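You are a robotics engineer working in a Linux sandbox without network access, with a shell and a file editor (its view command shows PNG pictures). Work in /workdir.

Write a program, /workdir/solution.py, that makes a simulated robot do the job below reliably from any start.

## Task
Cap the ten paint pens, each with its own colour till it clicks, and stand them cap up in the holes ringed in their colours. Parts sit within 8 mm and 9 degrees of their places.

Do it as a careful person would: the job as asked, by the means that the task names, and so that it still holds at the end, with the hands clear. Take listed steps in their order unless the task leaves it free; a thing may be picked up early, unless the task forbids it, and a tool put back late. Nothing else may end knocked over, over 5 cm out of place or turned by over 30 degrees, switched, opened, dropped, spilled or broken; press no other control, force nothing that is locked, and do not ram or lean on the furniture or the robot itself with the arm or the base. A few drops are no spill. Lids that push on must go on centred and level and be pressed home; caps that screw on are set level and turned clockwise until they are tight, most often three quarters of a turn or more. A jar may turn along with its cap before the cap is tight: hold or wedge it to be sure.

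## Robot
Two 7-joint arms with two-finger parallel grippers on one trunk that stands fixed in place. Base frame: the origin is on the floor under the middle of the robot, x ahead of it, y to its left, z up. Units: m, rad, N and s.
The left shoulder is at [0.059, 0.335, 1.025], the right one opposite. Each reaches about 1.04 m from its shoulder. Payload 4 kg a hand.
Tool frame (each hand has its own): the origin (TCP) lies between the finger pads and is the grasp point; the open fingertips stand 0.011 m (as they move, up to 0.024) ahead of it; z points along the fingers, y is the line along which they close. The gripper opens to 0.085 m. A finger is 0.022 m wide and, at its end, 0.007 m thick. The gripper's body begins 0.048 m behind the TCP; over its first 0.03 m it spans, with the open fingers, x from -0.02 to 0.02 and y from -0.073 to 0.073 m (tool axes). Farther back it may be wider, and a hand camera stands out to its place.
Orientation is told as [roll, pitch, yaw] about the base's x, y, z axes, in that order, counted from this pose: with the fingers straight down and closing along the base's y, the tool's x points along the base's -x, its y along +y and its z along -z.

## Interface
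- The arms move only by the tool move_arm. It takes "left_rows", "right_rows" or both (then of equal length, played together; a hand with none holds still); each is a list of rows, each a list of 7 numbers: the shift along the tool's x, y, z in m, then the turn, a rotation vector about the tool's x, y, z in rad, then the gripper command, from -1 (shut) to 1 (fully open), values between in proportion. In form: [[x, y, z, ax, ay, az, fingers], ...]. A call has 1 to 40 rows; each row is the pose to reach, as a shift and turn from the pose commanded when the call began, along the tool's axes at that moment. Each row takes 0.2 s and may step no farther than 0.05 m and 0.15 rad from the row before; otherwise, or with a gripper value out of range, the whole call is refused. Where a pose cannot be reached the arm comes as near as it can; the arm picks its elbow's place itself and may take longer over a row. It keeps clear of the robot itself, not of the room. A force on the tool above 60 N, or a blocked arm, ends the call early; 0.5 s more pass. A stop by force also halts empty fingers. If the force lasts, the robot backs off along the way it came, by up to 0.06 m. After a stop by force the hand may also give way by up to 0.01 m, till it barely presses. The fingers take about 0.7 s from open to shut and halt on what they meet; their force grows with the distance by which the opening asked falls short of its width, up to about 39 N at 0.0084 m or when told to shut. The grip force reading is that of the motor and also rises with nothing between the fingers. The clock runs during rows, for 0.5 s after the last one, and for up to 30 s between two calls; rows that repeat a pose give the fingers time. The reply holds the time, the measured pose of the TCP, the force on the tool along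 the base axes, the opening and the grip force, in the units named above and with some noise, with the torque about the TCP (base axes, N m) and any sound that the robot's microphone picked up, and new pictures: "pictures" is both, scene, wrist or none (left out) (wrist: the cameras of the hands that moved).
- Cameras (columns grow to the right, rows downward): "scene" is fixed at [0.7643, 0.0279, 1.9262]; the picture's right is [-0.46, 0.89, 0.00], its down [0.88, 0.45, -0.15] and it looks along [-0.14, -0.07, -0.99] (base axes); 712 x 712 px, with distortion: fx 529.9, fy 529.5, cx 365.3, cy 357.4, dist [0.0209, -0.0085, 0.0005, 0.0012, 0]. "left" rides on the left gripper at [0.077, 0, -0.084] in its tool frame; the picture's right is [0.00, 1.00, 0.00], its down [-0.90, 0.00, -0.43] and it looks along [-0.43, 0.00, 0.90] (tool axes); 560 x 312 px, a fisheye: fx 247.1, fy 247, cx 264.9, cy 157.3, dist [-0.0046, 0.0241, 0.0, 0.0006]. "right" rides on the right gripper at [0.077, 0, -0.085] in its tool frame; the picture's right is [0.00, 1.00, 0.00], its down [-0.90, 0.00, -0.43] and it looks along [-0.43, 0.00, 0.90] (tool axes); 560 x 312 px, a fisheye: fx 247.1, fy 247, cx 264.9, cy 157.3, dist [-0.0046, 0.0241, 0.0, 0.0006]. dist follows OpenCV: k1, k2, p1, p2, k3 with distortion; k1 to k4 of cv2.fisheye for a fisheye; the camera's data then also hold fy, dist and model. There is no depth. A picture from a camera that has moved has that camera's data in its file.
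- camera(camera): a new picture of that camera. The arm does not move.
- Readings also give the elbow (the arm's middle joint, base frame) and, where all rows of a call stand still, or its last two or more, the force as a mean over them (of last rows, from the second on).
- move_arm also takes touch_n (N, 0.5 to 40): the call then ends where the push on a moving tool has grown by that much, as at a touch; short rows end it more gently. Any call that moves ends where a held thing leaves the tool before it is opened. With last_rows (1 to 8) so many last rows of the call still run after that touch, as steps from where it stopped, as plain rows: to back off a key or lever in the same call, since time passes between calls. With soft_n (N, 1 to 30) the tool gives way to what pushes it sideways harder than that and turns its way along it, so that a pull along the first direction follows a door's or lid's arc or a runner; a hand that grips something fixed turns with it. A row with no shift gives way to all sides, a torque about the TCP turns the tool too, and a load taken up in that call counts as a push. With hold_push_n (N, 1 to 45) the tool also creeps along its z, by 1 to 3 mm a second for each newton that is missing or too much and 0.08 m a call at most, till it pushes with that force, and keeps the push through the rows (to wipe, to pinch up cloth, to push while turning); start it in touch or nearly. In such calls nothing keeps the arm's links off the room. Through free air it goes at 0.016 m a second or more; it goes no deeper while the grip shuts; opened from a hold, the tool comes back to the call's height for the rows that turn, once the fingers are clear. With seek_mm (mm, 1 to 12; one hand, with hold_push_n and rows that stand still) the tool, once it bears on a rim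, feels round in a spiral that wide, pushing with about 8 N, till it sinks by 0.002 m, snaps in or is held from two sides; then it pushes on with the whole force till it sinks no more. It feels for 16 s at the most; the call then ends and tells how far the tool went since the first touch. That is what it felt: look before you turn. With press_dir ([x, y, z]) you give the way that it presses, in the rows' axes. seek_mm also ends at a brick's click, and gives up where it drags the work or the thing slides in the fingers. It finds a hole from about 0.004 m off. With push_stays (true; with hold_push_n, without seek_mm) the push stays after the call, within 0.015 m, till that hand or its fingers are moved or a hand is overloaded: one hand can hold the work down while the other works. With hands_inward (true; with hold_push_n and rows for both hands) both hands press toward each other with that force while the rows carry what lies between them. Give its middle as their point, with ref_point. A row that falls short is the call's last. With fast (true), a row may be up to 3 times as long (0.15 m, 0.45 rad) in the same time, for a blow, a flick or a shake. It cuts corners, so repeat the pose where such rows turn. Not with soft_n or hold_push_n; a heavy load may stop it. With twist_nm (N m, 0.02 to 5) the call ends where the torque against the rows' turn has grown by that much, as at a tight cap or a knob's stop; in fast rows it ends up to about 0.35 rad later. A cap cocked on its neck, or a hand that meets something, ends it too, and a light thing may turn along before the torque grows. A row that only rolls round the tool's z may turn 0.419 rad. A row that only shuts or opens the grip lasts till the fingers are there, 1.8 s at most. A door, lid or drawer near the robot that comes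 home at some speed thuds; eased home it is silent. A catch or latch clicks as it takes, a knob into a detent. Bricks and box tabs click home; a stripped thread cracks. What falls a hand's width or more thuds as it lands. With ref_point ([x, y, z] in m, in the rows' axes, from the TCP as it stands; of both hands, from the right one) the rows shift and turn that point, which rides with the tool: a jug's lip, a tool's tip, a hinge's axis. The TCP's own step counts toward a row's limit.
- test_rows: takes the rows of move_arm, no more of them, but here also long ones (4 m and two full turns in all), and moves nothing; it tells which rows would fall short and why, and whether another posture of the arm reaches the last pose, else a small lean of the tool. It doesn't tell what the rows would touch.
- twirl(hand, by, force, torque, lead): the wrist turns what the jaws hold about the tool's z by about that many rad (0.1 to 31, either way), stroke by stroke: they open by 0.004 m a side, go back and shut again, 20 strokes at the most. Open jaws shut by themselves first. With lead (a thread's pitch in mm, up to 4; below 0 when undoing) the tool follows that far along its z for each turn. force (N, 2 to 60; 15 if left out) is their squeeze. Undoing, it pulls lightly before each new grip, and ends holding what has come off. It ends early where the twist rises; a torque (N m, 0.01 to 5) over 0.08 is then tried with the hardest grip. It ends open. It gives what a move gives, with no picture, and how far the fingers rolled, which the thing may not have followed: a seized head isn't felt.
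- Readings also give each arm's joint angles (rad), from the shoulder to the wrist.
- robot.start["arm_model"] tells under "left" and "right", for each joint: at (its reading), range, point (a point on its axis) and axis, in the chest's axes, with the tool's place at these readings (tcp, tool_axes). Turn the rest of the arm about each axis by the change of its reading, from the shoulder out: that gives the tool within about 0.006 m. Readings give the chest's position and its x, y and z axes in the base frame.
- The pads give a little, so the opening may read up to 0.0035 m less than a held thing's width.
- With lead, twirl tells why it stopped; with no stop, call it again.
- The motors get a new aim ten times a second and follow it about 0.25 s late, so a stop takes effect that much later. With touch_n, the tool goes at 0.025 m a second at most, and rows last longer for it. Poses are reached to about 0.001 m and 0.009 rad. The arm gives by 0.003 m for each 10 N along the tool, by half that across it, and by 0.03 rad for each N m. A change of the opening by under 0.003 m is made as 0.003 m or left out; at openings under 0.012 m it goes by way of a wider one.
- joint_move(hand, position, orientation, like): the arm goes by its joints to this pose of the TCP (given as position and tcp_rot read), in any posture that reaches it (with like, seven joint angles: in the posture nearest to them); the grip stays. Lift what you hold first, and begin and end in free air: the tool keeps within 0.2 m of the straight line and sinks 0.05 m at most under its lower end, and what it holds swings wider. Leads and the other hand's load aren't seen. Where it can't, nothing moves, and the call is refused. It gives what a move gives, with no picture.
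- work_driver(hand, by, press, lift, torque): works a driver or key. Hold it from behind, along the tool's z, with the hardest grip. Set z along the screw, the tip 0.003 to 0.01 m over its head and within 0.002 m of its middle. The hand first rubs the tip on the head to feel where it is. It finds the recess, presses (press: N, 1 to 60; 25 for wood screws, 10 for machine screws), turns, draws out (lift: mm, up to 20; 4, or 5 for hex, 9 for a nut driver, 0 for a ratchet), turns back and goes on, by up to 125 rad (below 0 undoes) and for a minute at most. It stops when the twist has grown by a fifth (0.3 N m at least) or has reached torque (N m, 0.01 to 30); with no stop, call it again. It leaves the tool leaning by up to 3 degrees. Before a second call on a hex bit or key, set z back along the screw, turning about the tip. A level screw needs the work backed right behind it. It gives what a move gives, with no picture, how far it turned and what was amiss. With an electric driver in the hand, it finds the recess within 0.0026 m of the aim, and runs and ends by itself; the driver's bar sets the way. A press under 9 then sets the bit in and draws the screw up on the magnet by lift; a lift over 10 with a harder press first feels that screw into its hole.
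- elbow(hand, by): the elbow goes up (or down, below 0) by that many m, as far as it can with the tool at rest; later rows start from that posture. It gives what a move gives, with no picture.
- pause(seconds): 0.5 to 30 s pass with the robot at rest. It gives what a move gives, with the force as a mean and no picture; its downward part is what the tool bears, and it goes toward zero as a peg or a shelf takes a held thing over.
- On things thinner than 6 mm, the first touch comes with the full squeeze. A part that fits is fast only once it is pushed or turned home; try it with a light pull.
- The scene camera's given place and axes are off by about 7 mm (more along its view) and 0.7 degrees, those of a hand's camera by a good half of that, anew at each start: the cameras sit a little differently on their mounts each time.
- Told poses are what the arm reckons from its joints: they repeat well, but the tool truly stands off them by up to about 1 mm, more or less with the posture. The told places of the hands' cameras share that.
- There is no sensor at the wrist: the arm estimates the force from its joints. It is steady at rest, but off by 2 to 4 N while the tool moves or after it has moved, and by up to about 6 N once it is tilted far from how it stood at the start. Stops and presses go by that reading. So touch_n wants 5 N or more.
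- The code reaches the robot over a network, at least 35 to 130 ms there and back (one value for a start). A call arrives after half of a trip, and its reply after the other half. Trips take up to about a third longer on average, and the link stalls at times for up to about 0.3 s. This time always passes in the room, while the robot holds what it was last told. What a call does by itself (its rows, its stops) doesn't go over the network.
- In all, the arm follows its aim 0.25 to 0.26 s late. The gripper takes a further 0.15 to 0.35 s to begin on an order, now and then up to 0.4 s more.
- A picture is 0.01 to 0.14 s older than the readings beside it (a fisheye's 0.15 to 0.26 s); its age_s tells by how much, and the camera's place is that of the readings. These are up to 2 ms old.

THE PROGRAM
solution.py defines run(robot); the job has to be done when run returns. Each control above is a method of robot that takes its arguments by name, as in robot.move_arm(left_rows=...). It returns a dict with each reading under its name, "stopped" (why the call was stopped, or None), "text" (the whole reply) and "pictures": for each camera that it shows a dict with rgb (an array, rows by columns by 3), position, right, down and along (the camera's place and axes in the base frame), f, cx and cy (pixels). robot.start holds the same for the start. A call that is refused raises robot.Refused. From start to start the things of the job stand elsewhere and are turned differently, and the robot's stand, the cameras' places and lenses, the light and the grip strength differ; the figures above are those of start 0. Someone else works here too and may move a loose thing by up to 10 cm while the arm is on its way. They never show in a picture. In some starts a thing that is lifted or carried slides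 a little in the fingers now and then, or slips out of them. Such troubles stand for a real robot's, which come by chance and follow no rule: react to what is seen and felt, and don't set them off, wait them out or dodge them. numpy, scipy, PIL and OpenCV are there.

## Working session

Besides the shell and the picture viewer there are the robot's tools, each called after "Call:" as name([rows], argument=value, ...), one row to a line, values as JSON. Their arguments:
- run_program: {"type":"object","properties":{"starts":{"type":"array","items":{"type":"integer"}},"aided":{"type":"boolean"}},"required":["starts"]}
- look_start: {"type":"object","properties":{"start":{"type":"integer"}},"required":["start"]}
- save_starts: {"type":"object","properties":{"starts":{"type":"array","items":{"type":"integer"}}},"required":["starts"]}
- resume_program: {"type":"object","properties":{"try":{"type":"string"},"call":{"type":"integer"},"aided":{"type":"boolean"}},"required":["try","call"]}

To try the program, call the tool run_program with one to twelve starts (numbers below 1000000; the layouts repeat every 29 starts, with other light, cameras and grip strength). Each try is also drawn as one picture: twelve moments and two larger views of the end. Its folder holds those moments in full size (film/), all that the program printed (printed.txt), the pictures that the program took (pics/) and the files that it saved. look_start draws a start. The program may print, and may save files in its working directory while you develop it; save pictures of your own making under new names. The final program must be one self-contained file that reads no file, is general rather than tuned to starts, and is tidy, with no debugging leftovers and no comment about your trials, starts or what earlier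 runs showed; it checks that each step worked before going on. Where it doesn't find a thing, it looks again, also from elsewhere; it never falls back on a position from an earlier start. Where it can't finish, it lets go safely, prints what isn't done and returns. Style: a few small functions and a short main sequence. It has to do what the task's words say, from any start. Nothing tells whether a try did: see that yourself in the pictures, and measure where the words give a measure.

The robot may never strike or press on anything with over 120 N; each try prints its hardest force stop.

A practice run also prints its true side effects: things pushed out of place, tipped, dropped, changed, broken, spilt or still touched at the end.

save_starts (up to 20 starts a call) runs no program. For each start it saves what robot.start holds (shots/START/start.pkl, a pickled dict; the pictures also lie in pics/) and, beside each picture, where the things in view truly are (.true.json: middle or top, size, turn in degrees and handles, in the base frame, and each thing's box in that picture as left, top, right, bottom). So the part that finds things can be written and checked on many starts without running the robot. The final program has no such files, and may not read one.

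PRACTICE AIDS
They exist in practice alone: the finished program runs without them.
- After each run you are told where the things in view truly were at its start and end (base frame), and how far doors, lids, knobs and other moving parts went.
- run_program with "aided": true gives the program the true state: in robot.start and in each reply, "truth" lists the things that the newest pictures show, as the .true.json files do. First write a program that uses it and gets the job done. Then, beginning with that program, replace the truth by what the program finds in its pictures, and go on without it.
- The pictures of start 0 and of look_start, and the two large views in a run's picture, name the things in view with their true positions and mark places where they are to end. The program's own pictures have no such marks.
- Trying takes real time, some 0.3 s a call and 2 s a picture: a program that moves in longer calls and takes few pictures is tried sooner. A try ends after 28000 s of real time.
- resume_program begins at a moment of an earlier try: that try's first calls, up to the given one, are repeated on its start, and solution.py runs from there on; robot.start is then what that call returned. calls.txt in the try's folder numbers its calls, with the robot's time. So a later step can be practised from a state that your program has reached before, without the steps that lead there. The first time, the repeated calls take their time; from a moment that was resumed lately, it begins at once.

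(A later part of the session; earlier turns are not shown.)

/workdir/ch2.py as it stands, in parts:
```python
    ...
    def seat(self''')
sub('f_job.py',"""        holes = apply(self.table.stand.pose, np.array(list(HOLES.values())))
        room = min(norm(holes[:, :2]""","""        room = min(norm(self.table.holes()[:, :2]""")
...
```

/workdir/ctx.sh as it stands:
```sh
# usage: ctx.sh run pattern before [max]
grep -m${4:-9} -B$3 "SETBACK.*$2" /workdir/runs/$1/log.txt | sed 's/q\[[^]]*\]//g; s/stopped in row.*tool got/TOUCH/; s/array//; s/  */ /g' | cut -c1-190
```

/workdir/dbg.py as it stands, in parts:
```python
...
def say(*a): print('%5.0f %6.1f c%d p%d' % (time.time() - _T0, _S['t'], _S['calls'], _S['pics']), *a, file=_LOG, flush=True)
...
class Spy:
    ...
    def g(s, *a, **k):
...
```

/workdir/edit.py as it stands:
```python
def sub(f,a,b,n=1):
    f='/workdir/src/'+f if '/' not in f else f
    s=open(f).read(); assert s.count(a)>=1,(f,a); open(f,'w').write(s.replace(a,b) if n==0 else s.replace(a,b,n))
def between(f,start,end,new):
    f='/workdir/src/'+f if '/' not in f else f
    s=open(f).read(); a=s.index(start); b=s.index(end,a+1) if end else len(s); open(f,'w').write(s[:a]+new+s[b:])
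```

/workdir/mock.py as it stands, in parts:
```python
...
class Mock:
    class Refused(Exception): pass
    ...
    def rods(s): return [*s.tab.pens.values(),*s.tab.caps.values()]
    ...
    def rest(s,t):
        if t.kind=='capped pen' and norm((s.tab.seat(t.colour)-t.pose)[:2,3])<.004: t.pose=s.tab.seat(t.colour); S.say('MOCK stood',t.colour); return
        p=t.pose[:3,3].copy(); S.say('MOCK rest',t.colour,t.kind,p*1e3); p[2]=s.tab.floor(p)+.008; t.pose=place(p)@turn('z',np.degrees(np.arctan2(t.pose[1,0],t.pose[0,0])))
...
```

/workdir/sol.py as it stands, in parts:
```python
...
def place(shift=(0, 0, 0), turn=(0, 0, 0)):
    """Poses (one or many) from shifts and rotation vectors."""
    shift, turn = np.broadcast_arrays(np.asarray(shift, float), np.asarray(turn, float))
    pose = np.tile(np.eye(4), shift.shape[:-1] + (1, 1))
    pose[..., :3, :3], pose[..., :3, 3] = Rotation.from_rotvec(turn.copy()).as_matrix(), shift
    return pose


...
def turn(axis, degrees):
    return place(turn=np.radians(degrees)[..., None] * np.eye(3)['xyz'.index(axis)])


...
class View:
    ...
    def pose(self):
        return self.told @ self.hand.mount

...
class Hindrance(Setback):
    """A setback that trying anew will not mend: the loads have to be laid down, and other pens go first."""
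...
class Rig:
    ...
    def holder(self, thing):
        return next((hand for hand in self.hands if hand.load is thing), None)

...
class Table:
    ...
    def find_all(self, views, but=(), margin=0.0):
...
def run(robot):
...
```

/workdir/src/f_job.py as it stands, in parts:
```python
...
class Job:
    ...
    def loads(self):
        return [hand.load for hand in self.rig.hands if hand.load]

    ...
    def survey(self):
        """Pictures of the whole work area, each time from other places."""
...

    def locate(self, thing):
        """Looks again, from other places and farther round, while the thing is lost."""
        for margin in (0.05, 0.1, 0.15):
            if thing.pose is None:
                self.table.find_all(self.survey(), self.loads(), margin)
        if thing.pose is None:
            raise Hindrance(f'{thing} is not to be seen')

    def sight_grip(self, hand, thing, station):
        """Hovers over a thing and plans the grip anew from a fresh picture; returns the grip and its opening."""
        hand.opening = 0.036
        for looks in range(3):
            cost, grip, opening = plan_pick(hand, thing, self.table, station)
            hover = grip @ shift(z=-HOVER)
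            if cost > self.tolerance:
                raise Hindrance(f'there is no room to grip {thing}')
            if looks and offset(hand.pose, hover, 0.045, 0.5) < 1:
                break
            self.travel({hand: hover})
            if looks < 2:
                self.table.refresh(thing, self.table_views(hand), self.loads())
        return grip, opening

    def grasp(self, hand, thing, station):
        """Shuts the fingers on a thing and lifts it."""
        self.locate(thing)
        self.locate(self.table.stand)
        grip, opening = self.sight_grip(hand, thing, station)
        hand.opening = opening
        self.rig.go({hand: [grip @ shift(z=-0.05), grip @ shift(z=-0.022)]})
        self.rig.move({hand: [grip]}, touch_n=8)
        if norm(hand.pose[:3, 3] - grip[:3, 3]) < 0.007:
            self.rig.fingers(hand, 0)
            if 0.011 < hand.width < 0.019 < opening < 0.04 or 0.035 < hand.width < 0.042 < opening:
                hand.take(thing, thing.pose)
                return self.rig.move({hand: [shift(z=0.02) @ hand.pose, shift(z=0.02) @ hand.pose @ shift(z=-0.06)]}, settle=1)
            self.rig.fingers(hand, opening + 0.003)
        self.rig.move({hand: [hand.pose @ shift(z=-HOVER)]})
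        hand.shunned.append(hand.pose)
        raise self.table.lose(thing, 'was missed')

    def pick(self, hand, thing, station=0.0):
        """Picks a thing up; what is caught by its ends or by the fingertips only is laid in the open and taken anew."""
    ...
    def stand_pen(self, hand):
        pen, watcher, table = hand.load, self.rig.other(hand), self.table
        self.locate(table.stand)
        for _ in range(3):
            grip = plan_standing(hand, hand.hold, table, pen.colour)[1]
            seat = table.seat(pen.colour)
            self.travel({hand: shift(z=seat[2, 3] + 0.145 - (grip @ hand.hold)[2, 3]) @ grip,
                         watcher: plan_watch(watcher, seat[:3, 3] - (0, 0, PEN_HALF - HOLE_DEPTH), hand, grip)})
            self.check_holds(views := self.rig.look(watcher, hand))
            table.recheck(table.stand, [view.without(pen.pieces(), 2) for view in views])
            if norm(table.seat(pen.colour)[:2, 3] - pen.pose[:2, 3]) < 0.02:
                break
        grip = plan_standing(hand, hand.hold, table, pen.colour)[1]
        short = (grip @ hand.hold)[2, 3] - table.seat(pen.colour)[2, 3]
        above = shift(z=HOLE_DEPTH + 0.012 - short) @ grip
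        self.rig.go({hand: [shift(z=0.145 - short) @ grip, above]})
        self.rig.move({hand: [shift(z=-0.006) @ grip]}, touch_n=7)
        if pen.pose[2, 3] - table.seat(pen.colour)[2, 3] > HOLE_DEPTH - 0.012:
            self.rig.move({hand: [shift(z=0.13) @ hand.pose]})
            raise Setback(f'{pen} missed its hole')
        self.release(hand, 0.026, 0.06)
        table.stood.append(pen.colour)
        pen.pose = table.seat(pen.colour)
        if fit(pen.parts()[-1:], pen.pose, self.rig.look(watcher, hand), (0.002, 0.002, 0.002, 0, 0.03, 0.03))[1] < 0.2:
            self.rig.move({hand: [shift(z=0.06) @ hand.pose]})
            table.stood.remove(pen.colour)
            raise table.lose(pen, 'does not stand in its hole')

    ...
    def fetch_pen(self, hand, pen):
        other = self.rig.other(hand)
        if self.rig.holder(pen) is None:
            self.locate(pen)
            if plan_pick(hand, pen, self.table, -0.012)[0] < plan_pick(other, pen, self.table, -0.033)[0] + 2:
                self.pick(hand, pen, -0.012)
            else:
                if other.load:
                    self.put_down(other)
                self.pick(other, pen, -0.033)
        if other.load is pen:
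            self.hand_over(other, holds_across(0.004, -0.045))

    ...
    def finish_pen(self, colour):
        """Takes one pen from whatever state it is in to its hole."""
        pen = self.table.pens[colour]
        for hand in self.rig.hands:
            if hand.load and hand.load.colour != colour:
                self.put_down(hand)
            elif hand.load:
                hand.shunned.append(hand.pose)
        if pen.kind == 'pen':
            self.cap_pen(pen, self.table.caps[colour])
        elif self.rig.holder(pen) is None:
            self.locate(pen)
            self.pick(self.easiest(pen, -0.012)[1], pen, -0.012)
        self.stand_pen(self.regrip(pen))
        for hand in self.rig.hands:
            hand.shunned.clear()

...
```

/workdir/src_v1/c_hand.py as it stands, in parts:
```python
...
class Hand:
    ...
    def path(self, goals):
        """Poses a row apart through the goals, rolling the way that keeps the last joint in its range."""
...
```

```bash
cd /workdir && cat > ch3.py <<'E'
from edit import *
between('f_job.py','    def locate','    def sight_grip','''    def locate(self, thing):
        """Looks again, from other places and farther round, while the thing or the stand is lost."""
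        for margin in (0.05, 0.1, 0.15, None):
            if not (lost := [item for item in (thing, self.table.stand) if item.pose is None]):
                return
            if margin is None:
                raise Hindrance(f'{lost[0]} is not to be seen')
            self.table.find_all(self.survey(), self.loads(), margin)

''')
sub('f_job.py',"        self.locate(self.table.stand)\n","")
sub('f_job.py',"        self.locate(table.stand)\n","")
sub('f_job.py',"""        elif self.rig.holder(pen) is None:
            self.locate(pen)
            self.pick(""","""        self.locate(pen)
        if self.rig.holder(pen) is None:
            self.pick(""")
E
python3 ch3.py; bash mk.sh
cat > fuzz.py <<'E'
import sys,os
n=int(sys.argv[1]); d='/tmp/fz%d'%n; os.makedirs(d,exist_ok=True)
sys.path.insert(0,'/workdir'); os.chdir(d)
for k in ('shots','start0','cache'):
    if not os.path.exists(k): os.symlink('/workdir/'+k,k)
from mock import *
class Fz(Mock):
    def move_arm(s,**k):
        r=s.r; u=r.random()
        if s.calls>8:
            if u<.004: S.say('FUZZ refused'); raise s.Refused('fuzz')
            if .01<u<.016:
                S.say('FUZZ stop'); k={a:(b[:max(1,len(b)//2)] if 'rows' in a else b) for a,b in k.items()}
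                return {**Mock.move_arm(s,**k),'stopped':'force'}
            if .02<u<.032:
                for h in s.h.values():
                    if h.load and sum(g.load is h.load for g in s.h.values())==1:
                        t=h.load; h.load=None; t.pose=place([s.tab.stand.pose[0,3]+r.uniform(-.1,.03),r.choice([-1,1])*r.uniform(.2,.55),.8])@turn('z',r.uniform(0,360)); s.rest(t); S.say('FUZZ drop',t); break
            if .04<u<.06:
                t=r.choice(s.rods()+[s.tab.stand]*2)
                if not any(h.load is t for h in s.h.values()) and (t is s.tab.stand or t.pose[2,3]<.8):
                    m=place(np.r_[r.uniform(-.03,.03),r.uniform(-.06,.06),0]); S.say('FUZZ move',t,m[:3,3]*1e3)
                    t.pose=m@t.pose
                    if t is s.tab.stand:
                        for p in s.tab.pens.values():
                            if p.pose[2,3]>.82 and not any(h.load is p for h in s.h.values()): p.pose=m@p.pose
                    else: s.rest(t)
        return Mock.move_arm(s,**k)
    def joint_move(s,**k): raise s.Refused('no')
m=Fz(n%20); m.r=np.random.default_rng(n); S.run(m)
E
(seq 100 111 | OMP_NUM_THREADS=1 timeout 570 xargs -P2 -I{} sh -c 'python3 fuzz.py {} > /tmp/fz{}.out 2>&1'); for n in $(seq 100 111); do echo $n $(grep -c Setback /tmp/fz$n.out) $(tail -1 /tmp/fz$n.out | cut -c1-150); done
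```

```text
100 8 All ten pens are capped and stand in their holes.
101 3 All ten pens are capped and stand in their holes.
102 10 All ten pens are capped and stand in their holes.
103 22 Not done: red
104 20 All ten pens are capped and stand in their holes.
105 0
106 0
107
108
109
110
111grep: /tmp/fz107.out: No such file or directory
tail: cannot open '/tmp/fz107.out' for reading: No such file or directory
grep: /tmp/fz108.out: No such file or directory
tail: cannot open '/tmp/fz108.out' for reading: No such file or directory
grep: /tmp/fz109.out: No such file or directory
tail: cannot open '/tmp/fz109.out' for reading: No such file or directory
grep: /tmp/fz110.out: No such file or directory
tail: cannot open '/tmp/fz110.out' for reading: No such file or directory
grep: /tmp/fz111.out: No such file or directory
tail: cannot open '/tmp/fz111.out' for reading: No such file or directory
```

```bash
cd /workdir; pgrep -fa fuzz.py; sed -n '/def locate/,/def sight_grip/p;/def finish_pen/,/def difficulty/p' src/f_job.py; cat /tmp/fz103.out | cut -c1-110; grep -E "FUZZ|SETBACK|MOCK" /tmp/fz103/log.txt | tail -30 | cut -c1-140
```

```text
    def locate(self, thing):
        """Looks again, from other places and farther round, while the thing or the stand is lost."""
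        for margin in (0.05, 0.1, 0.15, None):
            if not (lost := [item for item in (thing, self.table.stand) if item.pose is None]):
                return
            if margin is None:
                raise Hindrance(f'{lost[0]} is not to be seen')
            self.table.find_all(self.survey(), self.loads(), margin)

    def sight_grip(self, hand, thing, station):
    def finish_pen(self, colour):
        """Takes one pen from whatever state it is in to its hole."""
        pen = self.table.pens[colour]
        for hand in self.rig.hands:
            if hand.load and hand.load.colour != colour:
                self.put_down(hand)
            elif hand.load:
                hand.shunned.append(hand.pose)
        if pen.kind == 'pen':
            self.cap_pen(pen, self.table.caps[colour])
        self.locate(pen)
        if self.rig.holder(pen) is None:
            self.pick(self.easiest(pen, -0.012)[1], pen, -0.012)
        self.stand_pen(self.regrip(pen))
        for hand in self.rig.hands:
            hand.shunned.clear()

    def difficulty(self, colour):
Setback: the purple pen slipped from the left hand
Setback: the right hand missed the purple capped pen
Setback: the purple capped pen slipped from the left hand
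Setback: there is no room to grip the brown pen
Setback: the red pen slipped from the left hand
Setback: the red cap did not click; it stopped -22 mm short
Setback: the red cap did not click; it stopped -22 mm short
Setback: the red cap did not click; it stopped -22 mm short
Setback: a move was refused: fuzz
Setback: the red cap did not click; it stopped -22 mm short
Setback: the red cap did not click; it stopped -22 mm short
Setback: the red cap did not click; it stopped -22 mm short
Setback: the right hand did not get to its goal (out of reach)
Setback: the red pen is not where it was
Setback: the red cap is not where it was
Setback: the red cap is not to be seen
Setback: the red pen slipped from the left hand
Setback: the red cap is not where it was
Setback: the left hand did not get to its goal (force)
Setback: the red cap is not where it was
Setback: the red cap is not to be seen
Setback: the red pen slipped from the left hand
Not done: red
  181  276.0 c473 p127 MOCK rest red cap [ 577.5 -474.   767.4]
  181  277.0 c474 p127 FUZZ stop
  185  302.0 c514 p136 FUZZ stop
  185  303.0 c515 p136 MOCK stood teal
  186  310.0 c527 p139 MOCK range left (np.float64(0.7516107500153622), np.float64(1.5900970739478628), np.float64(0.9996213201841295), np.f
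  189  328.0 c556 p147 FUZZ refused
  189  328.0 c556 p147 SETBACK a move was refused: fuzz
  191  331.0 c562 p149 MOCK stood brown
  193  347.0 c588 p156 SETBACK the red cap did not click; it stopped -22 mm short
  194  351.0 c595 p158 SETBACK the red cap did not click; it stopped -22 mm short
  195  355.0 c602 p160 SETBACK the red cap did not click; it stopped -22 mm short
  195  356.0 c604 p160 SETBACK the right hand did not get to its goal (out of reach)
  195  364.0 c614 p160 MOCK rest red capped pen [ 578.7 -487.2  767.5]
  196  368.0 c621 p161 SETBACK the red pen is not where it was
  208  373.0 c637 p168 FUZZ move the stand [ 23.7 -25.1   0. ]
  209  383.0 c652 p171 SETBACK the red cap is not where it was
  231  392.0 c688 p189 SETBACK the red cap is not to be seen
  231  392.0 c689 p189 MOCK rest red capped pen [ 643.7 -396.2  800. ]
  231  392.0 c689 p189 FUZZ drop the red capped pen
  231  393.0 c690 p189 SETBACK the red pen slipped from the left hand
  231  393.0 c691 p189 FUZZ move the red capped pen [14.5 24.4  0. ]
  231  393.0 c691 p189 MOCK rest red capped pen [ 658.2 -371.8  774. ]
  246  410.0 c726 p200 SETBACK the red cap is not where it was
  246  412.0 c735 p204 FUZZ stop
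  246  413.0 c736 p204 SETBACK the left hand did not get to its goal (force)
  254  417.0 c751 p211 SETBACK the red cap is not where it was
  274  426.0 c787 p229 SETBACK the red cap is not to be seen
  275  428.0 c790 p229 MOCK rest red capped pen [663.2 431.8 800. ]
  275  428.0 c790 p229 FUZZ drop the red capped pen
  275  429.0 c791 p229 SETBACK the red pen slipped from the left hand
```

```bash
cd /workdir && cat > ch4.py <<'E'
from edit import *
between('f_job.py','        for margin in (0.05, 0.1, 0.15, None):','    def sight_grip','''        margins = [0.05, 0.1, 0.15]
        while lost := [item for item in (thing, self.table.stand) if item.pose is None]:
            if not margins:
                raise Hindrance(f'{lost[0]} is not to be seen')
            self.table.find_all(self.survey(), self.loads(), margins.pop(0))

''')
E
python3 ch4.py; bash mk.sh; mkdir -p /tmp/fzsrc; cp solution.py mock.py fuzz.py util.py /tmp/fzsrc/; sed -i "s#sys.path.insert(0,'/workdir')#sys.path[:0]=['/tmp/fzsrc','/workdir']#" /tmp/fzsrc/mock.py /tmp/fzsrc/fuzz.py
(seq 105 124 | OMP_NUM_THREADS=1 nohup xargs -P1 -I{} sh -c 'nice python3 /tmp/fzsrc/fuzz.py {} > /tmp/fz{}.out 2>&1' >/dev/null 2>&1 &)
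bash mk.sh probe5.py; tail -5 solution.py
```

```text
                    say('INJECT', h.load.colour, h.load.kind, 'near', (h.pose @ place(rows[i + 2, :3]))[:3, 3] * 1e3, 'edge', j.table.edge * 1e3)
                    for q in k: k[q] = k[q] + k[q][-1:] * 4
                    break
        return _move_arm(s, **k)
    Spy.move_arm = _inject
```

Call:
run_program(starts=[58,60,62,64,59,61,63,65], aided=true)

```text
start 58: the program ran to its end; ended at 1432 s after 812 calls; force stops 0; side effects: none; picture: runs/017_start58/film.png
truly, at the start (base frame, m): pen stand middle [0.689, -0.026, 0.781], turned 40.0 degrees; red paint pen middle [0.673, 0.255, 0.781], turned -90.0 degrees; orange paint pen middle [0.673, -0.221, 0.781], turned -90.0 degrees; yellow paint pen middle [0.673, 0.323, 0.781], turned -90.0 degrees; green paint pen middle [0.673, 0.187, 0.781], turned -90.0 degrees; teal paint pen middle [0.673, -0.289, 0.781], turned -90.0 degrees; blue paint pen middle [0.673, -0.255, 0.781], turned -90.0 degrees; purple paint pen middle [0.673, 0.289, 0.781], turned -90.0 degrees; pink paint pen middle [0.673, -0.187, 0.781], turned -90.0 degrees; brown paint pen middle [0.673, -0.323, 0.781], turned -90.0 degrees; black paint pen middle [0.673, 0.221, 0.781], turned -90.0 degrees; red pen cap middle [0.609, -0.445, 0.768], turned 49.0 degrees; orange pen cap middle [0.75, -0.507, 0.768], turned 29.0 degrees; yellow pen cap middle [0.567, 0.359, 0.768], turned -147.0 degrees; green pen cap middle [0.783, -0.18, 0.768], turned -161.0 degrees; teal pen cap middle [0.565, 0.429, 0.768], turned 119.0 degrees
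truly, at the end (base frame, m): pen stand middle [0.689, -0.026, 0.781], turned 40.0 degrees; red paint pen middle [0.613, -0.06, 0.834], turned 65.0 degrees; orange paint pen middle [0.648, -0.031, 0.834], turned -144.0 degrees; yellow paint pen middle [0.684, -0.002, 0.834], turned -153.0 degrees; green paint pen middle [0.719, 0.029, 0.834], turned -180.0 degrees; teal paint pen middle [0.754, 0.057, 0.834], turned -60.0 degrees; blue paint pen middle [0.624, -0.11, 0.834], turned -114.0 degrees; purple paint pen middle [0.66, -0.08, 0.834], turned -80.0 degrees; pink paint pen middle [0.696, -0.052, 0.834], turned 2.0 degrees; brown paint pen middle [0.73, -0.023, 0.834], turned -109.0 degrees; black paint pen middle [0.766, 0.007, 0.834], turned -46.0 degrees; red pen cap middle [0.613, -0.06, 0.885], turned -25.0 degrees; orange pen cap middle [0.648, -0.031, 0.885], turned 118.0 degrees; yellow pen cap middle [0.684, -0.002, 0.885], turned -113.0 degrees; green pen cap middle [0.719, 0.029, 0.885], turned -63.0 degrees; teal pen cap middle [0.754, 0.057, 0.885], turned 11.0 degrees
Setback: the stand is not where it was
Setback: there is no room to grip the orange pen
Setback: laid
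Setback: the green cap is not where it was
Setback: the stand is not where it was
Setback: the red cap did not click; it stopped 30 mm short
Setback: the red cap did not click; it stopped -13 mm short
Setback: laid
Setback: the right hand missed the yellow capped pen
Setback: the right hand missed the yellow capped pen
Setback: the right hand did not get to its goal (out of reach)
Setback: the blue cap slipped from the left hand
Setback: the blue cap slipped from the left hand
Setback: the blue cap is not where it was
Setback: laid
Setback: laid
Setback: the brown capped pen does not show in the right hand
Setback: the brown capped pen does not show in the right hand
Setback: the brown capped pen does not show in the right hand
All ten pens are capped and stand in their holes.

start 60: the program ran to its end; ended at 1154 s after 714 calls; force stops 0; side effects: none; picture: runs/017_start60/film.png
truly, at the start (base frame, m): pen stand middle [0.706, -0.013, 0.783], turned 144.0 degrees; red paint pen middle [0.673, 0.205, 0.781], turned -90.0 degrees; orange paint pen middle [0.673, -0.271, 0.781], turned -90.0 degrees; yellow paint pen middle [0.673, 0.273, 0.781], turned -90.0 degrees; green paint pen middle [0.673, 0.137, 0.781], turned -90.0 degrees; teal paint pen middle [0.673, -0.339, 0.781], turned -90.0 degrees; blue paint pen middle [0.673, -0.305, 0.781], turned -90.0 degrees; purple paint pen middle [0.673, 0.239, 0.781], turned -90.0 degrees; pink paint pen middle [0.673, -0.237, 0.781], turned -90.0 degrees; brown paint pen middle [0.673, -0.373, 0.781], turned -90.0 degrees; black paint pen middle [0.673, 0.171, 0.781], turned -90.0 degrees; red pen cap middle [0.576, -0.332, 0.768], turned -1.0 degrees; orange pen cap middle [0.568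, -0.475, 0.768], turned 166.0 degrees; yellow pen cap middle [0.776, 0.249, 0.768], turned 179.0 degrees; green pen cap middle [0.749, -0.485, 0.768], turned 93.0 degrees; teal pen cap middle [0.611, 0.313, 0.786], turned -90.0 degrees
truly, at the end (base frame, m): pen stand middle [0.706, -0.013, 0.783], turned 144.0 degrees; red paint pen middle [0.757, -0.08, 0.836], turned -157.0 degrees; orange paint pen middle [0.72, -0.052, 0.836], turned -143.0 degrees; yellow paint pen middle [0.684, -0.025, 0.835], turned -61.0 degrees; green paint pen middle [0.646, 0.003, 0.835], turned -144.0 degrees; teal paint pen middle [0.609, 0.029, 0.834], turned -73.0 degrees; blue paint pen middle [0.802, -0.057, 0.837], turned 129.0 degrees; purple paint pen middle [0.766, -0.028, 0.836], turned 10.0 degrees; pink paint pen middle [0.729, -0.001, 0.836], turned -30.0 degrees; brown paint pen middle [0.691, 0.026, 0.835], turned -47.0 degrees; black paint pen middle [0.654, 0.054, 0.835], turned 59.0 degrees; red pen cap middle [0.756, -0.08, 0.887], turned 74.0 degrees; orange pen cap middle [0.719, -0.052, 0.886], turned 79.0 degrees; yellow pen cap middle [0.683, -0.025, 0.886], turned 116.0 degrees; green pen cap middle [0.646, 0.003, 0.885], turned 123.0 degrees; teal pen cap middle [0.609, 0.029, 0.885], turned -146.0 degrees
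Setback: there is no room to grip the green pen
Setback: the hands cannot meet at the black pen with these grips
Setback: the hands cannot meet at the teal pen with these grips
Setback: the stand is not where it was
Setback: the purple pen is not where it was
Setback: laid
Setback: the stand is not where it was
Setback: laid
Setback: the black cap did not click; it stopped 31 mm short
All ten pens are capped and stand in their holes.

start 62: the program ran to its end; ended at 1494 s after 808 calls; force stops 0; side effects: none; picture: runs/017_start62/film.png
truly, at the start (base frame, m): pen stand middle [0.636, -0.036, 0.781], turned 3.0 degrees; red paint pen middle [0.604, 0.296, 0.781], turned -90.0 degrees; orange paint pen middle [0.629, -0.199, 0.781], turned -84.0 degrees; yellow paint pen middle [0.604, 0.364, 0.781], turned -90.0 degrees; green paint pen middle [0.605, 0.228, 0.781], turned -90.0 degrees; teal paint pen middle [0.636, -0.267, 0.781], turned -84.0 degrees; blue paint pen middle [0.633, -0.233, 0.781], turned -84.0 degrees; purple paint pen middle [0.604, 0.33, 0.781], turned -90.0 degrees; pink paint pen middle [0.625, -0.165, 0.781], turned -84.0 degrees; brown paint pen middle [0.64, -0.301, 0.781], turned -84.0 degrees; black paint pen middle [0.605, 0.262, 0.781], turned -90.0 degrees; red pen cap middle [0.525, -0.224, 0.768], turned -7.0 degrees; orange pen cap middle [0.595, -0.489, 0.768], turned -121.0 degrees; yellow pen cap middle [0.678, 0.436, 0.774], turned -16.0 degrees; green pen cap middle [0.717, -0.366, 0.774], turned -13.0 degrees; teal pen cap middle [0.542, 0.403, 0.786], turned -90.0 degrees
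truly, at the end (base frame, m): pen stand middle [0.636, -0.036, 0.781], turned 3.0 degrees; red paint pen middle [0.553, -0.017, 0.834], turned -157.0 degrees; orange paint pen middle [0.6, -0.016, 0.834], turned -98.0 degrees; yellow paint pen middle [0.646, -0.012, 0.834], turned -28.0 degrees; green paint pen middle [0.693, -0.011, 0.834], turned -129.0 degrees; teal paint pen middle [0.738, -0.007, 0.834], turned -34.0 degrees; blue paint pen middle [0.535, -0.066, 0.834], turned -83.0 degrees; purple paint pen middle [0.58, -0.063, 0.834], turned -118.0 degrees; pink paint pen middle [0.627, -0.061, 0.834], turned 13.0 degrees; brown paint pen middle [0.672, -0.057, 0.834], turned 66.0 degrees; black paint pen middle [0.719, -0.054, 0.834], turned -120.0 degrees; red pen cap middle [0.553, -0.017, 0.885], turned 152.0 degrees; orange pen cap middle [0.6, -0.016, 0.885], turned -48.0 degrees; yellow pen cap middle [0.646, -0.012, 0.885], turned -103.0 degrees; green pen cap middle [0.693, -0.011, 0.885], turned -147.0 degrees; teal pen cap middle [0.738, -0.007, 0.885], turned -97.0 degrees
Setback: the pink cap is not where it was
Setback: the stand is not where it was
Setback: laid
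Setback: the left hand did not get to its goal (out of reach)
Setback: the left hand missed the orange capped pen
Setback: the left hand missed the orange capped pen
Setback: the teal pen is not where it was
Setback: the hands cannot meet at the teal pen with these grips
Setback: the black cap did not click; it stopped 31 mm short
Setback: laid
Setback: the black capped pen is not where it was
Setback: the green cap slipped from the right hand
Setback: the purple cap is not where it was
Setback: the hands cannot meet at the purple pen with these grips
Setback: the stand is not where it was
Setback: laid
Setback: the brown capped pen slipped from the left hand
All ten pens are capped and stand in their holes.

start 64: the program ran to its end; ended at 1447 s after 851 calls; force stops 0; side effects: none; picture: runs/017_start64/film.png
truly, at the start (base frame, m): pen stand middle [0.609, -0.042, 0.781], turned -66.0 degrees; red paint pen middle [0.573, 0.205, 0.781], turned -90.0 degrees; orange paint pen middle [0.582, -0.27, 0.781], turned -86.0 degrees; yellow paint pen middle [0.573, 0.273, 0.781], turned -90.0 degrees; green paint pen middle [0.573, 0.137, 0.781], turned -90.0 degrees; teal paint pen middle [0.587, -0.338, 0.781], turned -86.0 degrees; blue paint pen middle [0.585, -0.304, 0.781], turned -86.0 degrees; purple paint pen middle [0.573, 0.239, 0.781], turned -90.0 degrees; pink paint pen middle [0.58, -0.236, 0.781], turned -86.0 degrees; brown paint pen middle [0.589, -0.372, 0.781], turned -86.0 degrees; black paint pen middle [0.573, 0.171, 0.781], turned -90.0 degrees; red pen cap middle [0.672, -0.41, 0.786], turned -163.0 degrees; orange pen cap middle [0.622, -0.404, 0.774], turned -86.0 degrees; yellow pen cap middle [0.511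, 0.349, 0.774], turned -73.0 degrees; green pen cap middle [0.473, -0.358, 0.768], turned 174.0 degrees; teal pen cap middle [0.475, 0.109, 0.768], turned 17.0 degrees
truly, at the end (base frame, m): pen stand middle [0.609, -0.042, 0.781], turned -66.0 degrees; red paint pen middle [0.598, 0.04, 0.834], turned 18.0 degrees; orange paint pen middle [0.617, -0.002, 0.834], turned -162.0 degrees; yellow paint pen middle [0.635, -0.044, 0.834], turned -75.0 degrees; green paint pen middle [0.654, -0.084, 0.834], turned -117.0 degrees; teal paint pen middle [0.673, -0.127, 0.834], turned -18.0 degrees; blue paint pen middle [0.546, 0.042, 0.834], turned -32.0 degrees; purple paint pen middle [0.564, 0.001, 0.834], turned -98.0 degrees; pink paint pen middle [0.584, -0.042, 0.834], turned -121.0 degrees; brown paint pen middle [0.602, -0.085, 0.834], turned -89.0 degrees; black paint pen middle [0.621, -0.125, 0.834], turned -17.0 degrees; red pen cap middle [0.598, 0.04, 0.885], turned 34.0 degrees; orange pen cap middle [0.617, -0.002, 0.885], turned -83.0 degrees; yellow pen cap middle [0.635, -0.044, 0.885], turned -154.0 degrees; green pen cap middle [0.654, -0.084, 0.885], turned 157.0 degrees; teal pen cap middle [0.673, -0.127, 0.885], turned 131.0 degrees
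Setback: the stand is not where it was
Setback: laid
Setback: the left hand missed the teal capped pen
Setback: the left hand missed the teal capped pen
Setback: the left hand missed the teal capped pen
Setback: laid
Setback: there is no room to grip the pink capped pen
Setback: laid
Setback: the right hand did not get to its goal (out of reach)
Setback: the right hand missed the black capped pen
Setback: the hands cannot meet at the red pen with these grips
Setback: the stand is not where it was
Setback: the blue cap is not where it was
Setback: laid
Setback: the right hand missed the pink capped pen
Setback: the right hand missed the pink capped pen
Setback: the right hand missed the pink capped pen
Setback: the right hand missed the pink capped pen
Setback: the red pen is not where it was
Setback: the red pen is not where it was
Setback: the pink capped pen does not show in the right hand
All ten pens are capped and stand in their holes.

start 59: the program ran to its end; ended at 859 s after 533 calls; force stops 0; side effects: none; picture: runs/017_start59/film.png
truly, at the start (base frame, m): pen stand middle [0.643, -0.064, 0.781], turned -93.0 degrees; red paint pen middle [0.584, 0.174, 0.781], turned -91.0 degrees; orange paint pen middle [0.573, -0.271, 0.781], turned -90.0 degrees; yellow paint pen middle [0.586, 0.242, 0.781], turned -91.0 degrees; green paint pen middle [0.583, 0.106, 0.781], turned -91.0 degrees; teal paint pen middle [0.573, -0.339, 0.781], turned -90.0 degrees; blue paint pen middle [0.573, -0.305, 0.781], turned -90.0 degrees; purple paint pen middle [0.585, 0.208, 0.781], turned -91.0 degrees; pink paint pen middle [0.573, -0.237, 0.781], turned -90.0 degrees; brown paint pen middle [0.573, -0.373, 0.781], turned -90.0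 degrees; black paint pen middle [0.583, 0.14, 0.781], turned -91.0 degrees; red pen cap middle [0.711, -0.443, 0.768], turned 147.0 degrees; orange pen cap middle [0.471, -0.417, 0.768], turned 1.0 degrees; yellow pen cap middle [0.473, 0.255, 0.768], turned -5.0 degrees; green pen cap middle [0.676, -0.296, 0.768], turned 178.0 degrees; teal pen cap middle [0.636, 0.31, 0.774], turned 124.0 degrees
truly, at the end (base frame, m): pen stand middle [0.643, -0.064, 0.781], turned -93.0 degrees; red paint pen middle [0.671, 0.015, 0.834], turned -152.0 degrees; orange paint pen middle [0.669, -0.031, 0.834], turned -138.0 degrees; yellow paint pen middle [0.667, -0.077, 0.834], turned -37.0 degrees; green paint pen middle [0.664, -0.123, 0.834], turned -144.0 degrees; teal paint pen middle [0.661, -0.169, 0.834], turned -61.0 degrees; blue paint pen middle [0.626, 0.039, 0.834], turned 27.0 degrees; purple paint pen middle [0.623, -0.005, 0.834], turned -151.0 degrees; pink paint pen middle [0.62, -0.052, 0.834], turned -2.0 degrees; brown paint pen middle [0.62, -0.097, 0.834], turned -31.0 degrees; black paint pen middle [0.616, -0.145, 0.834], turned 153.0 degrees; red pen cap middle [0.671, 0.015, 0.885], turned 116.0 degrees; orange pen cap middle [0.669, -0.031, 0.885], turned 149.0 degrees; yellow pen cap middle [0.667, -0.077, 0.885], turned -130.0 degrees; green pen cap middle [0.664, -0.123, 0.885], turned -62.0 degrees; teal pen cap middle [0.661, -0.169, 0.885], turned 17.0 degrees
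Setback: the black cap slipped from the left hand
Setback: the black cap did not click; it stopped 28 mm short
Setback: the left hand did not get to its goal (out of reach)
All ten pens are capped and stand in their holes.

start 61: the program ran to its end; ended at 1068 s after 625 calls; force stops 0; side effects: none; picture: runs/017_start61/film.png
truly, at the start (base frame, m): pen stand middle [0.618, -0.005, 0.783], turned -21.0 degrees; red paint pen middle [0.551, 0.243, 0.781], turned -90.0 degrees; orange paint pen middle [0.573, -0.221, 0.781], turned -90.0 degrees; yellow paint pen middle [0.551, 0.311, 0.781], turned -90.0 degrees; green paint pen middle [0.551, 0.175, 0.781], turned -90.0 degrees; teal paint pen middle [0.573, -0.289, 0.781], turned -90.0 degrees; blue paint pen middle [0.573, -0.255, 0.781], turned -90.0 degrees; purple paint pen middle [0.551, 0.277, 0.781], turned -90.0 degrees; pink paint pen middle [0.573, -0.187, 0.781], turned -90.0 degrees; brown paint pen middle [0.573, -0.323, 0.781], turned -90.0 degrees; black paint pen middle [0.551, 0.209, 0.781], turned -90.0 degrees; red pen cap middle [0.476, -0.367, 0.768], turned 0.0 degrees; orange pen cap middle [0.709, -0.315, 0.768], turned -174.0 degrees; yellow pen cap middle [0.561, 0.388, 0.774], turned -45.0 degrees; green pen cap middle [0.556, -0.36, 0.774], turned 12.0 degrees; teal pen cap middle [0.483, 0.433, 0.768], turned -96.0 degrees
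truly, at the end (base frame, m): pen stand middle [0.618, -0.005, 0.783], turned -21.0 degrees; red paint pen middle [0.55, 0.045, 0.835], turned -79.0 degrees; orange paint pen middle [0.593, 0.029, 0.835], turned -116.0 degrees; yellow paint pen middle [0.637, 0.012, 0.836], turned -68.0 degrees; green paint pen middle [0.679, -0.004, 0.836], turned -121.0 degrees; teal paint pen middle [0.722, -0.02, 0.837], turned 18.0 degrees; blue paint pen middle [0.513, 0.011, 0.834], turned -27.0 degrees; purple paint pen middle [0.555, -0.006, 0.835], turned -113.0 degrees; pink paint pen middle [0.599, -0.023, 0.835], turned -58.0 degrees; brown paint pen middle [0.642, -0.039, 0.836], turned -109.0 degrees; black paint pen middle [0.685, -0.056, 0.836], turned -31.0 degrees; red pen cap middle [0.55, 0.045, 0.885], turned 177.0 degrees; orange pen cap middle [0.592, 0.029, 0.886], turned -27.0 degrees; yellow pen cap middle [0.636, 0.012, 0.887], turned -134.0 degrees; green pen cap middle [0.679, -0.004, 0.887], turned 149.0 degrees; teal pen cap middle [0.721, -0.02, 0.888], turned 97.0 degrees
Setback: the blue cap was missed
Setback: the yellow cap slipped from the left hand
Setback: the yellow cap was missed
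Setback: the yellow cap was missed
Setback: the yellow cap was missed
All ten pens are capped and stand in their holes.

start 63: the program ran to its end; ended at 1027 s after 610 calls; force stops 0; side effects: none; picture: runs/017_start63/film.png
truly, at the start (base frame, m): pen stand middle [0.633, -0.002, 0.781], turned -118.0 degrees; red paint pen middle [0.623, 0.255, 0.781], turned -90.0 degrees; orange paint pen middle [0.633, -0.218, 0.781], turned -90.0 degrees; yellow paint pen middle [0.623, 0.323, 0.781], turned -90.0 degrees; green paint pen middle [0.623, 0.187, 0.781], turned -90.0 degrees; teal paint pen middle [0.633, -0.286, 0.781], turned -90.0 degrees; blue paint pen middle [0.633, -0.252, 0.781], turned -90.0 degrees; purple paint pen middle [0.623, 0.289, 0.781], turned -90.0 degrees; pink paint pen middle [0.633, -0.184, 0.781], turned -90.0 degrees; brown paint pen middle [0.633, -0.32, 0.781], turned -90.0 degrees; black paint pen middle [0.623, 0.221, 0.781], turned -90.0 degrees; red pen cap middle [0.603, -0.365, 0.774], turned -177.0 degrees; orange pen cap middle [0.648, -0.349, 0.774], turned -152.0 degrees; yellow pen cap middle [0.625, 0.363, 0.786], turned -90.0 degrees; green pen cap middle [0.588, -0.437, 0.768], turned -93.0 degrees; teal pen cap middle [0.583, 0.361, 0.774], turned -55.0 degrees
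truly, at the end (base frame, m): pen stand middle [0.633, -0.002, 0.781], turned -118.0 degrees; red paint pen middle [0.691, 0.059, 0.834], turned -144.0 degrees; orange paint pen middle [0.67, 0.017, 0.834], turned -167.0 degrees; yellow paint pen middle [0.649, -0.023, 0.834], turned -138.0 degrees; green paint pen middle [0.626, -0.064, 0.834], turned -74.0 degrees; teal paint pen middle [0.605, -0.105, 0.834], turned -29.0 degrees; blue paint pen middle [0.66, 0.1, 0.834], turned -37.0 degrees; purple paint pen middle [0.64, 0.059, 0.834], turned -159.0 degrees; pink paint pen middle [0.618, 0.017, 0.834], turned -38.0 degrees; brown paint pen middle [0.596, -0.022, 0.834], turned -178.0 degrees; black paint pen middle [0.575, -0.063, 0.834], turned -47.0 degrees; red pen cap middle [0.691, 0.059, 0.885], turned -58.0 degrees; orange pen cap middle [0.67, 0.017, 0.885], turned -86.0 degrees; yellow pen cap middle [0.649, -0.023, 0.885], turned -127.0 degrees; green pen cap middle [0.626, -0.064, 0.885], turned -48.0 degrees; teal pen cap middle [0.605, -0.105, 0.885], turned -129.0 degrees
Setback: the green cap slipped from the right hand
Setback: the green pen slipped from the left hand
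Setback: the green cap slipped from the right hand
All ten pens are capped and stand in their holes.

start 65: the program ran to its end; ended at 1059 s after 641 calls; force stops 0; side effects: none; picture: runs/017_start65/film.png
truly, at the start (base frame, m): pen stand middle [0.697, -0.04, 0.781], turned 99.0 degrees; red paint pen middle [0.623, 0.205, 0.781], turned -90.0 degrees; orange paint pen middle [0.623, -0.271, 0.781], turned -90.0 degrees; yellow paint pen middle [0.623, 0.273, 0.781], turned -90.0 degrees; green paint pen middle [0.623, 0.137, 0.781], turned -90.0 degrees; teal paint pen middle [0.623, -0.339, 0.781], turned -90.0 degrees; blue paint pen middle [0.623, -0.305, 0.781], turned -90.0 degrees; purple paint pen middle [0.623, 0.239, 0.781], turned -90.0 degrees; pink paint pen middle [0.623, -0.237, 0.781], turned -90.0 degrees; brown paint pen middle [0.623, -0.373, 0.781], turned -90.0 degrees; black paint pen middle [0.623, 0.171, 0.781], turned -90.0 degrees; red pen cap middle [0.512, -0.304, 0.768], turned 176.0 degrees; orange pen cap middle [0.751, -0.488, 0.768], turned -20.0 degrees; yellow pen cap middle [0.642, 0.353, 0.775], turned -47.0 degrees; green pen cap middle [0.525, -0.377, 0.768], turned -3.0 degrees; teal pen cap middle [0.524, 0.151, 0.768], turned 5.0 degrees
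truly, at the end (base frame, m): pen stand middle [0.697, -0.04, 0.781], turned 99.0 degrees; red paint pen middle [0.688, -0.123, 0.834], turned -164.0 degrees; orange paint pen middle [0.681, -0.079, 0.834], turned -169.0 degrees; yellow paint pen middle [0.674, -0.034, 0.834], turned -55.0 degrees; green paint pen middle [0.667, 0.012, 0.834], turned -121.0 degrees; teal paint pen middle [0.659, 0.057, 0.834], turned -35.0 degrees; blue paint pen middle [0.737, -0.138, 0.834], turned -21.0 degrees; purple paint pen middle [0.73, -0.094, 0.834], turned -153.0 degrees; pink paint pen middle [0.722, -0.049, 0.834], turned -104.0 degrees; brown paint pen middle [0.715, -0.002, 0.834], turned -29.0 degrees; black paint pen middle [0.708, 0.043, 0.834], turned -57.0 degrees; red pen cap middle [0.688, -0.123, 0.885], turned -27.0 degrees; orange pen cap middle [0.681, -0.079, 0.885], turned -103.0 degrees; yellow pen cap middle [0.674, -0.034, 0.885], turned -141.0 degrees; green pen cap middle [0.667, 0.012, 0.885], turned 149.0 degrees; teal pen cap middle [0.659, 0.057, 0.885], turned 130.0 degrees
Setback: the pink pen slipped from the right hand
Setback: the red cap slipped from the right hand
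Setback: the right hand did not get to its goal (out of reach)
Setback: the red cap did not click; it stopped -8 mm short
Setback: the red cap did not click; it stopped -5 mm short
Setback: the red cap slipped from the right hand
All ten pens are capped and stand in their holes.
```

```bash
cd /workdir; for n in $(seq 105 124); do [ -f /tmp/fz$n.out ] && echo $n $(grep -c Setback /tmp/fz$n.out) $(tail -1 /tmp/fz$n.out | cut -c1-150); done; for r in 58 59 62 64 65; do echo == $r; bash ctx.sh 017_start$r "did not get" 7 1; done
```

```text
105 3 All ten pens are capped and stand in their holes.
106 6 All ten pens are capped and stand in their holes.
107 6 All ten pens are capped and stand in their holes.
108 8 All ten pens are capped and stand in their holes.
109 11 All ten pens are capped and stand in their holes.
110 10 All ten pens are capped and stand in their holes.
111 12 All ten pens are capped and stand in their holes.
112 5 All ten pens are capped and stand in their holes.
113 5 All ten pens are capped and stand in their holes.
114 2 All ten pens are capped and stand in their holes.
115 23 Not done: yellow
116 4 All ten pens are capped and stand in their holes.
117 0
== 58
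 2177 843.2 c466 p123 SETBACK the right hand missed the yellow capped pen
 2177 843.2 c466 p123 FINISH_PEN yellow
 2177 843.2 c466 p123 HAND_OVER left 
 2183 846.9 c468 p123 mv 14 l* p[ 731.6 92.9 1023.3] w14.8 F[-0.1 1.5 -0.5] r* p[ 729. -182.9 1020.1] w44.1 F[-0.1 -1.8 2.4] 
 2187 846.9 c470 p125 hold left capped pen [ -41.8 60.4 -127.9] -> [ -24.9 66.4 -112.4] match 0.60 true (([-19.7, 57.6, -0.1]), 102, 102)
 2187 846.9 c470 p125 meet cost 4.0 roll 120 [-24.1 66.7 65. ] pen [ 733.1 23.9 1007.1 -90. -11.8]
 2191 849.7 c471 p125 mv 7 r* p[ 750.9 -204.3 1001.3] w44.1 F[ 0.7 -1.2 2.6] 
 2191 849.7 c471 p125 SETBACK the right hand did not get to its goal (out of reach)
== 59
 2054 807.6 c498 p128 mouth [-11.9 18.6 -0.6]
 2054 807.6 c498 p128 PRESS_CAP right left
 2063 811.4 c500 p128 mv 14 l* p[ 603.6 119.4 1022.1] w16.4 F[-1. -1.5 1.1] r* p[ 608.2 -9.1 1032.5] w14.8 F[ 0.9 0.7 -1. ] 
 2068 811.4 c502 p130 hold left cap [-11.9 18.6 -0.6] -> [-10.3 18.1 7.2] match 0.92 true (([-9.7, 19.4, -0.8]), 90, 86)
 2068 811.4 c502 p130 hold right pen [11.7 15.6 -0.9] -> [11.4 14.2 -0.9] match 0.62 true (([13.5, 16.3, 0.3]), 90, 90)
 2068 811.4 c502 p130 meet cost 0.1 roll 270 [-62.6 18.1 -0.6] pen [ 619.9 -0.1 1021.8 -0.1 0.1]
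 2076 815.1 c503 p130 mv 8 l* p[ 732.3 117.3 1024.4] w16.4 F[-1. -2. 0.] 
 2076 815.1 c503 p130 SETBACK the left hand did not get to its goal (out of reach)
== 62
 975 304.8 c147 p46 mv 1 l* p[ 661.2 34.3 1011.3] w31.7 F[2.1 0.6 0.3] 
 978 306.1 c148 p46 mv 3 l* p[ 652.7 77.1 1065.8] w31.7 F[2.3 0.2 1.1] 
 978 306.1 c148 p46 HAND_OVER right 
 991 311.9 c150 p46 mv 23 l* p[ 680.7 197.6 1027.3] w43.7 F[ 0.4 -1.4 1.8] r* p[ 655.8 -83.7 1023.4] w15.1 F[ 1.8 0.1 -2.7] 
 999 311.9 c152 p48 hold right capped pen [ -12.2 63.4 -105.1] -> [ -26.7 49.5 -123.3] match 0.34 true (([-12.3, 62.1, 0.2]), 90, 76)
 999 311.9 c152 p48 meet cost 6.3 roll 120 [-14.8 70.1 75. ] pen [ 673.6 -31.2 1033.1 67.9 13.6]
 1009 318.3 c153 p48 mv 8 l* p[ 706.7 200.3 1063.2] w43.7 F[-0.3 2.6 1.9] 
 1009 318.3 c153 p48 SETBACK the left hand did not get to its goal (out of reach)
== 64
 1487 520.9 c306 p65 mv 1 r* p[ 634.7 -35.5 1009.1] w31.5 F[-0.9 -1.6 -0.8] 
 1490 522.1 c307 p65 mv 3 r* p[ 625.7 -83.5 1058.3] w31.5 F[-1.2 0.5 -0.2] 
 1491 522.1 c307 p65 HAND_OVER left 
 1506 528.3 c309 p65 mv 25 l* p[ 631.5 85.3 1023.7] w14.7 F[-1.5 -1.1 -0.2] r* p[ 646.3 -193.9 1027.1] w44.8 F[ 0.3 -0.8 0.9] 
 1516 528.3 c311 p67 hold left capped pen [ -20.9 62.2 -115. ] -> [ -23. 48.2 -125.4] match 0.29 true (([-19.9, 60.4, -0.4]), 90, 85)
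 1516 528.3 c311 p67 meet cost 5.9 roll 240 [-14.8 70.1 75. ] pen [ 641.2 32.8 1023.6 -70.8 4.8]
 1525 534.2 c312 p67 mv 7 r* p[ 677.3 -205.3 1051.6] w44.8 F[ 0.8 -1.8 0.1] 
 1525 534.2 c312 p67 SETBACK the right hand did not get to its goal (out of reach)
== 65
 1727 583.0 c343 p89 mouth [ 4. 20.9 -34.4]
 1727 583.0 c343 p89 PRESS_CAP left right
 1736 587.5 c345 p89 mv 18 l* p[ 647.4 4.1 1041.3] w15.0 F[-2.4 -1. -1. ] r* p[ 642.7 -143.4 1032.5] w16.7 F[-0.1 1. 1.1] 
 1741 587.5 c347 p91 hold left pen [11.6 15.5 -1.1] -> [11.3 17.1 0. ] match 0.52 true (([11.5, 15.3, 0.2]), 120, 119)
 1741 587.5 c347 p91 hold right cap [ 4. 20.9 -34.4] -> [ 4.3 21.5 -26.9] match 0.76 true (([ 3.8, 20.6, -0.4]), 116, 116)
 1741 587.5 c347 p91 meet cost 1.3 roll 120 [-37.9 -7.7 -34.4] pen [ 657.9 -7.6 1028.1 21.2 -29.4]
 1746 590.7 c348 p91 mv 8 r* p[ 741.2 -121.5 1007.1] w16.7 F[-2.7 -0.4 1.1] 
 1746 590.7 c348 p91 SETBACK the right hand did not get to its goal (out of reach)
```

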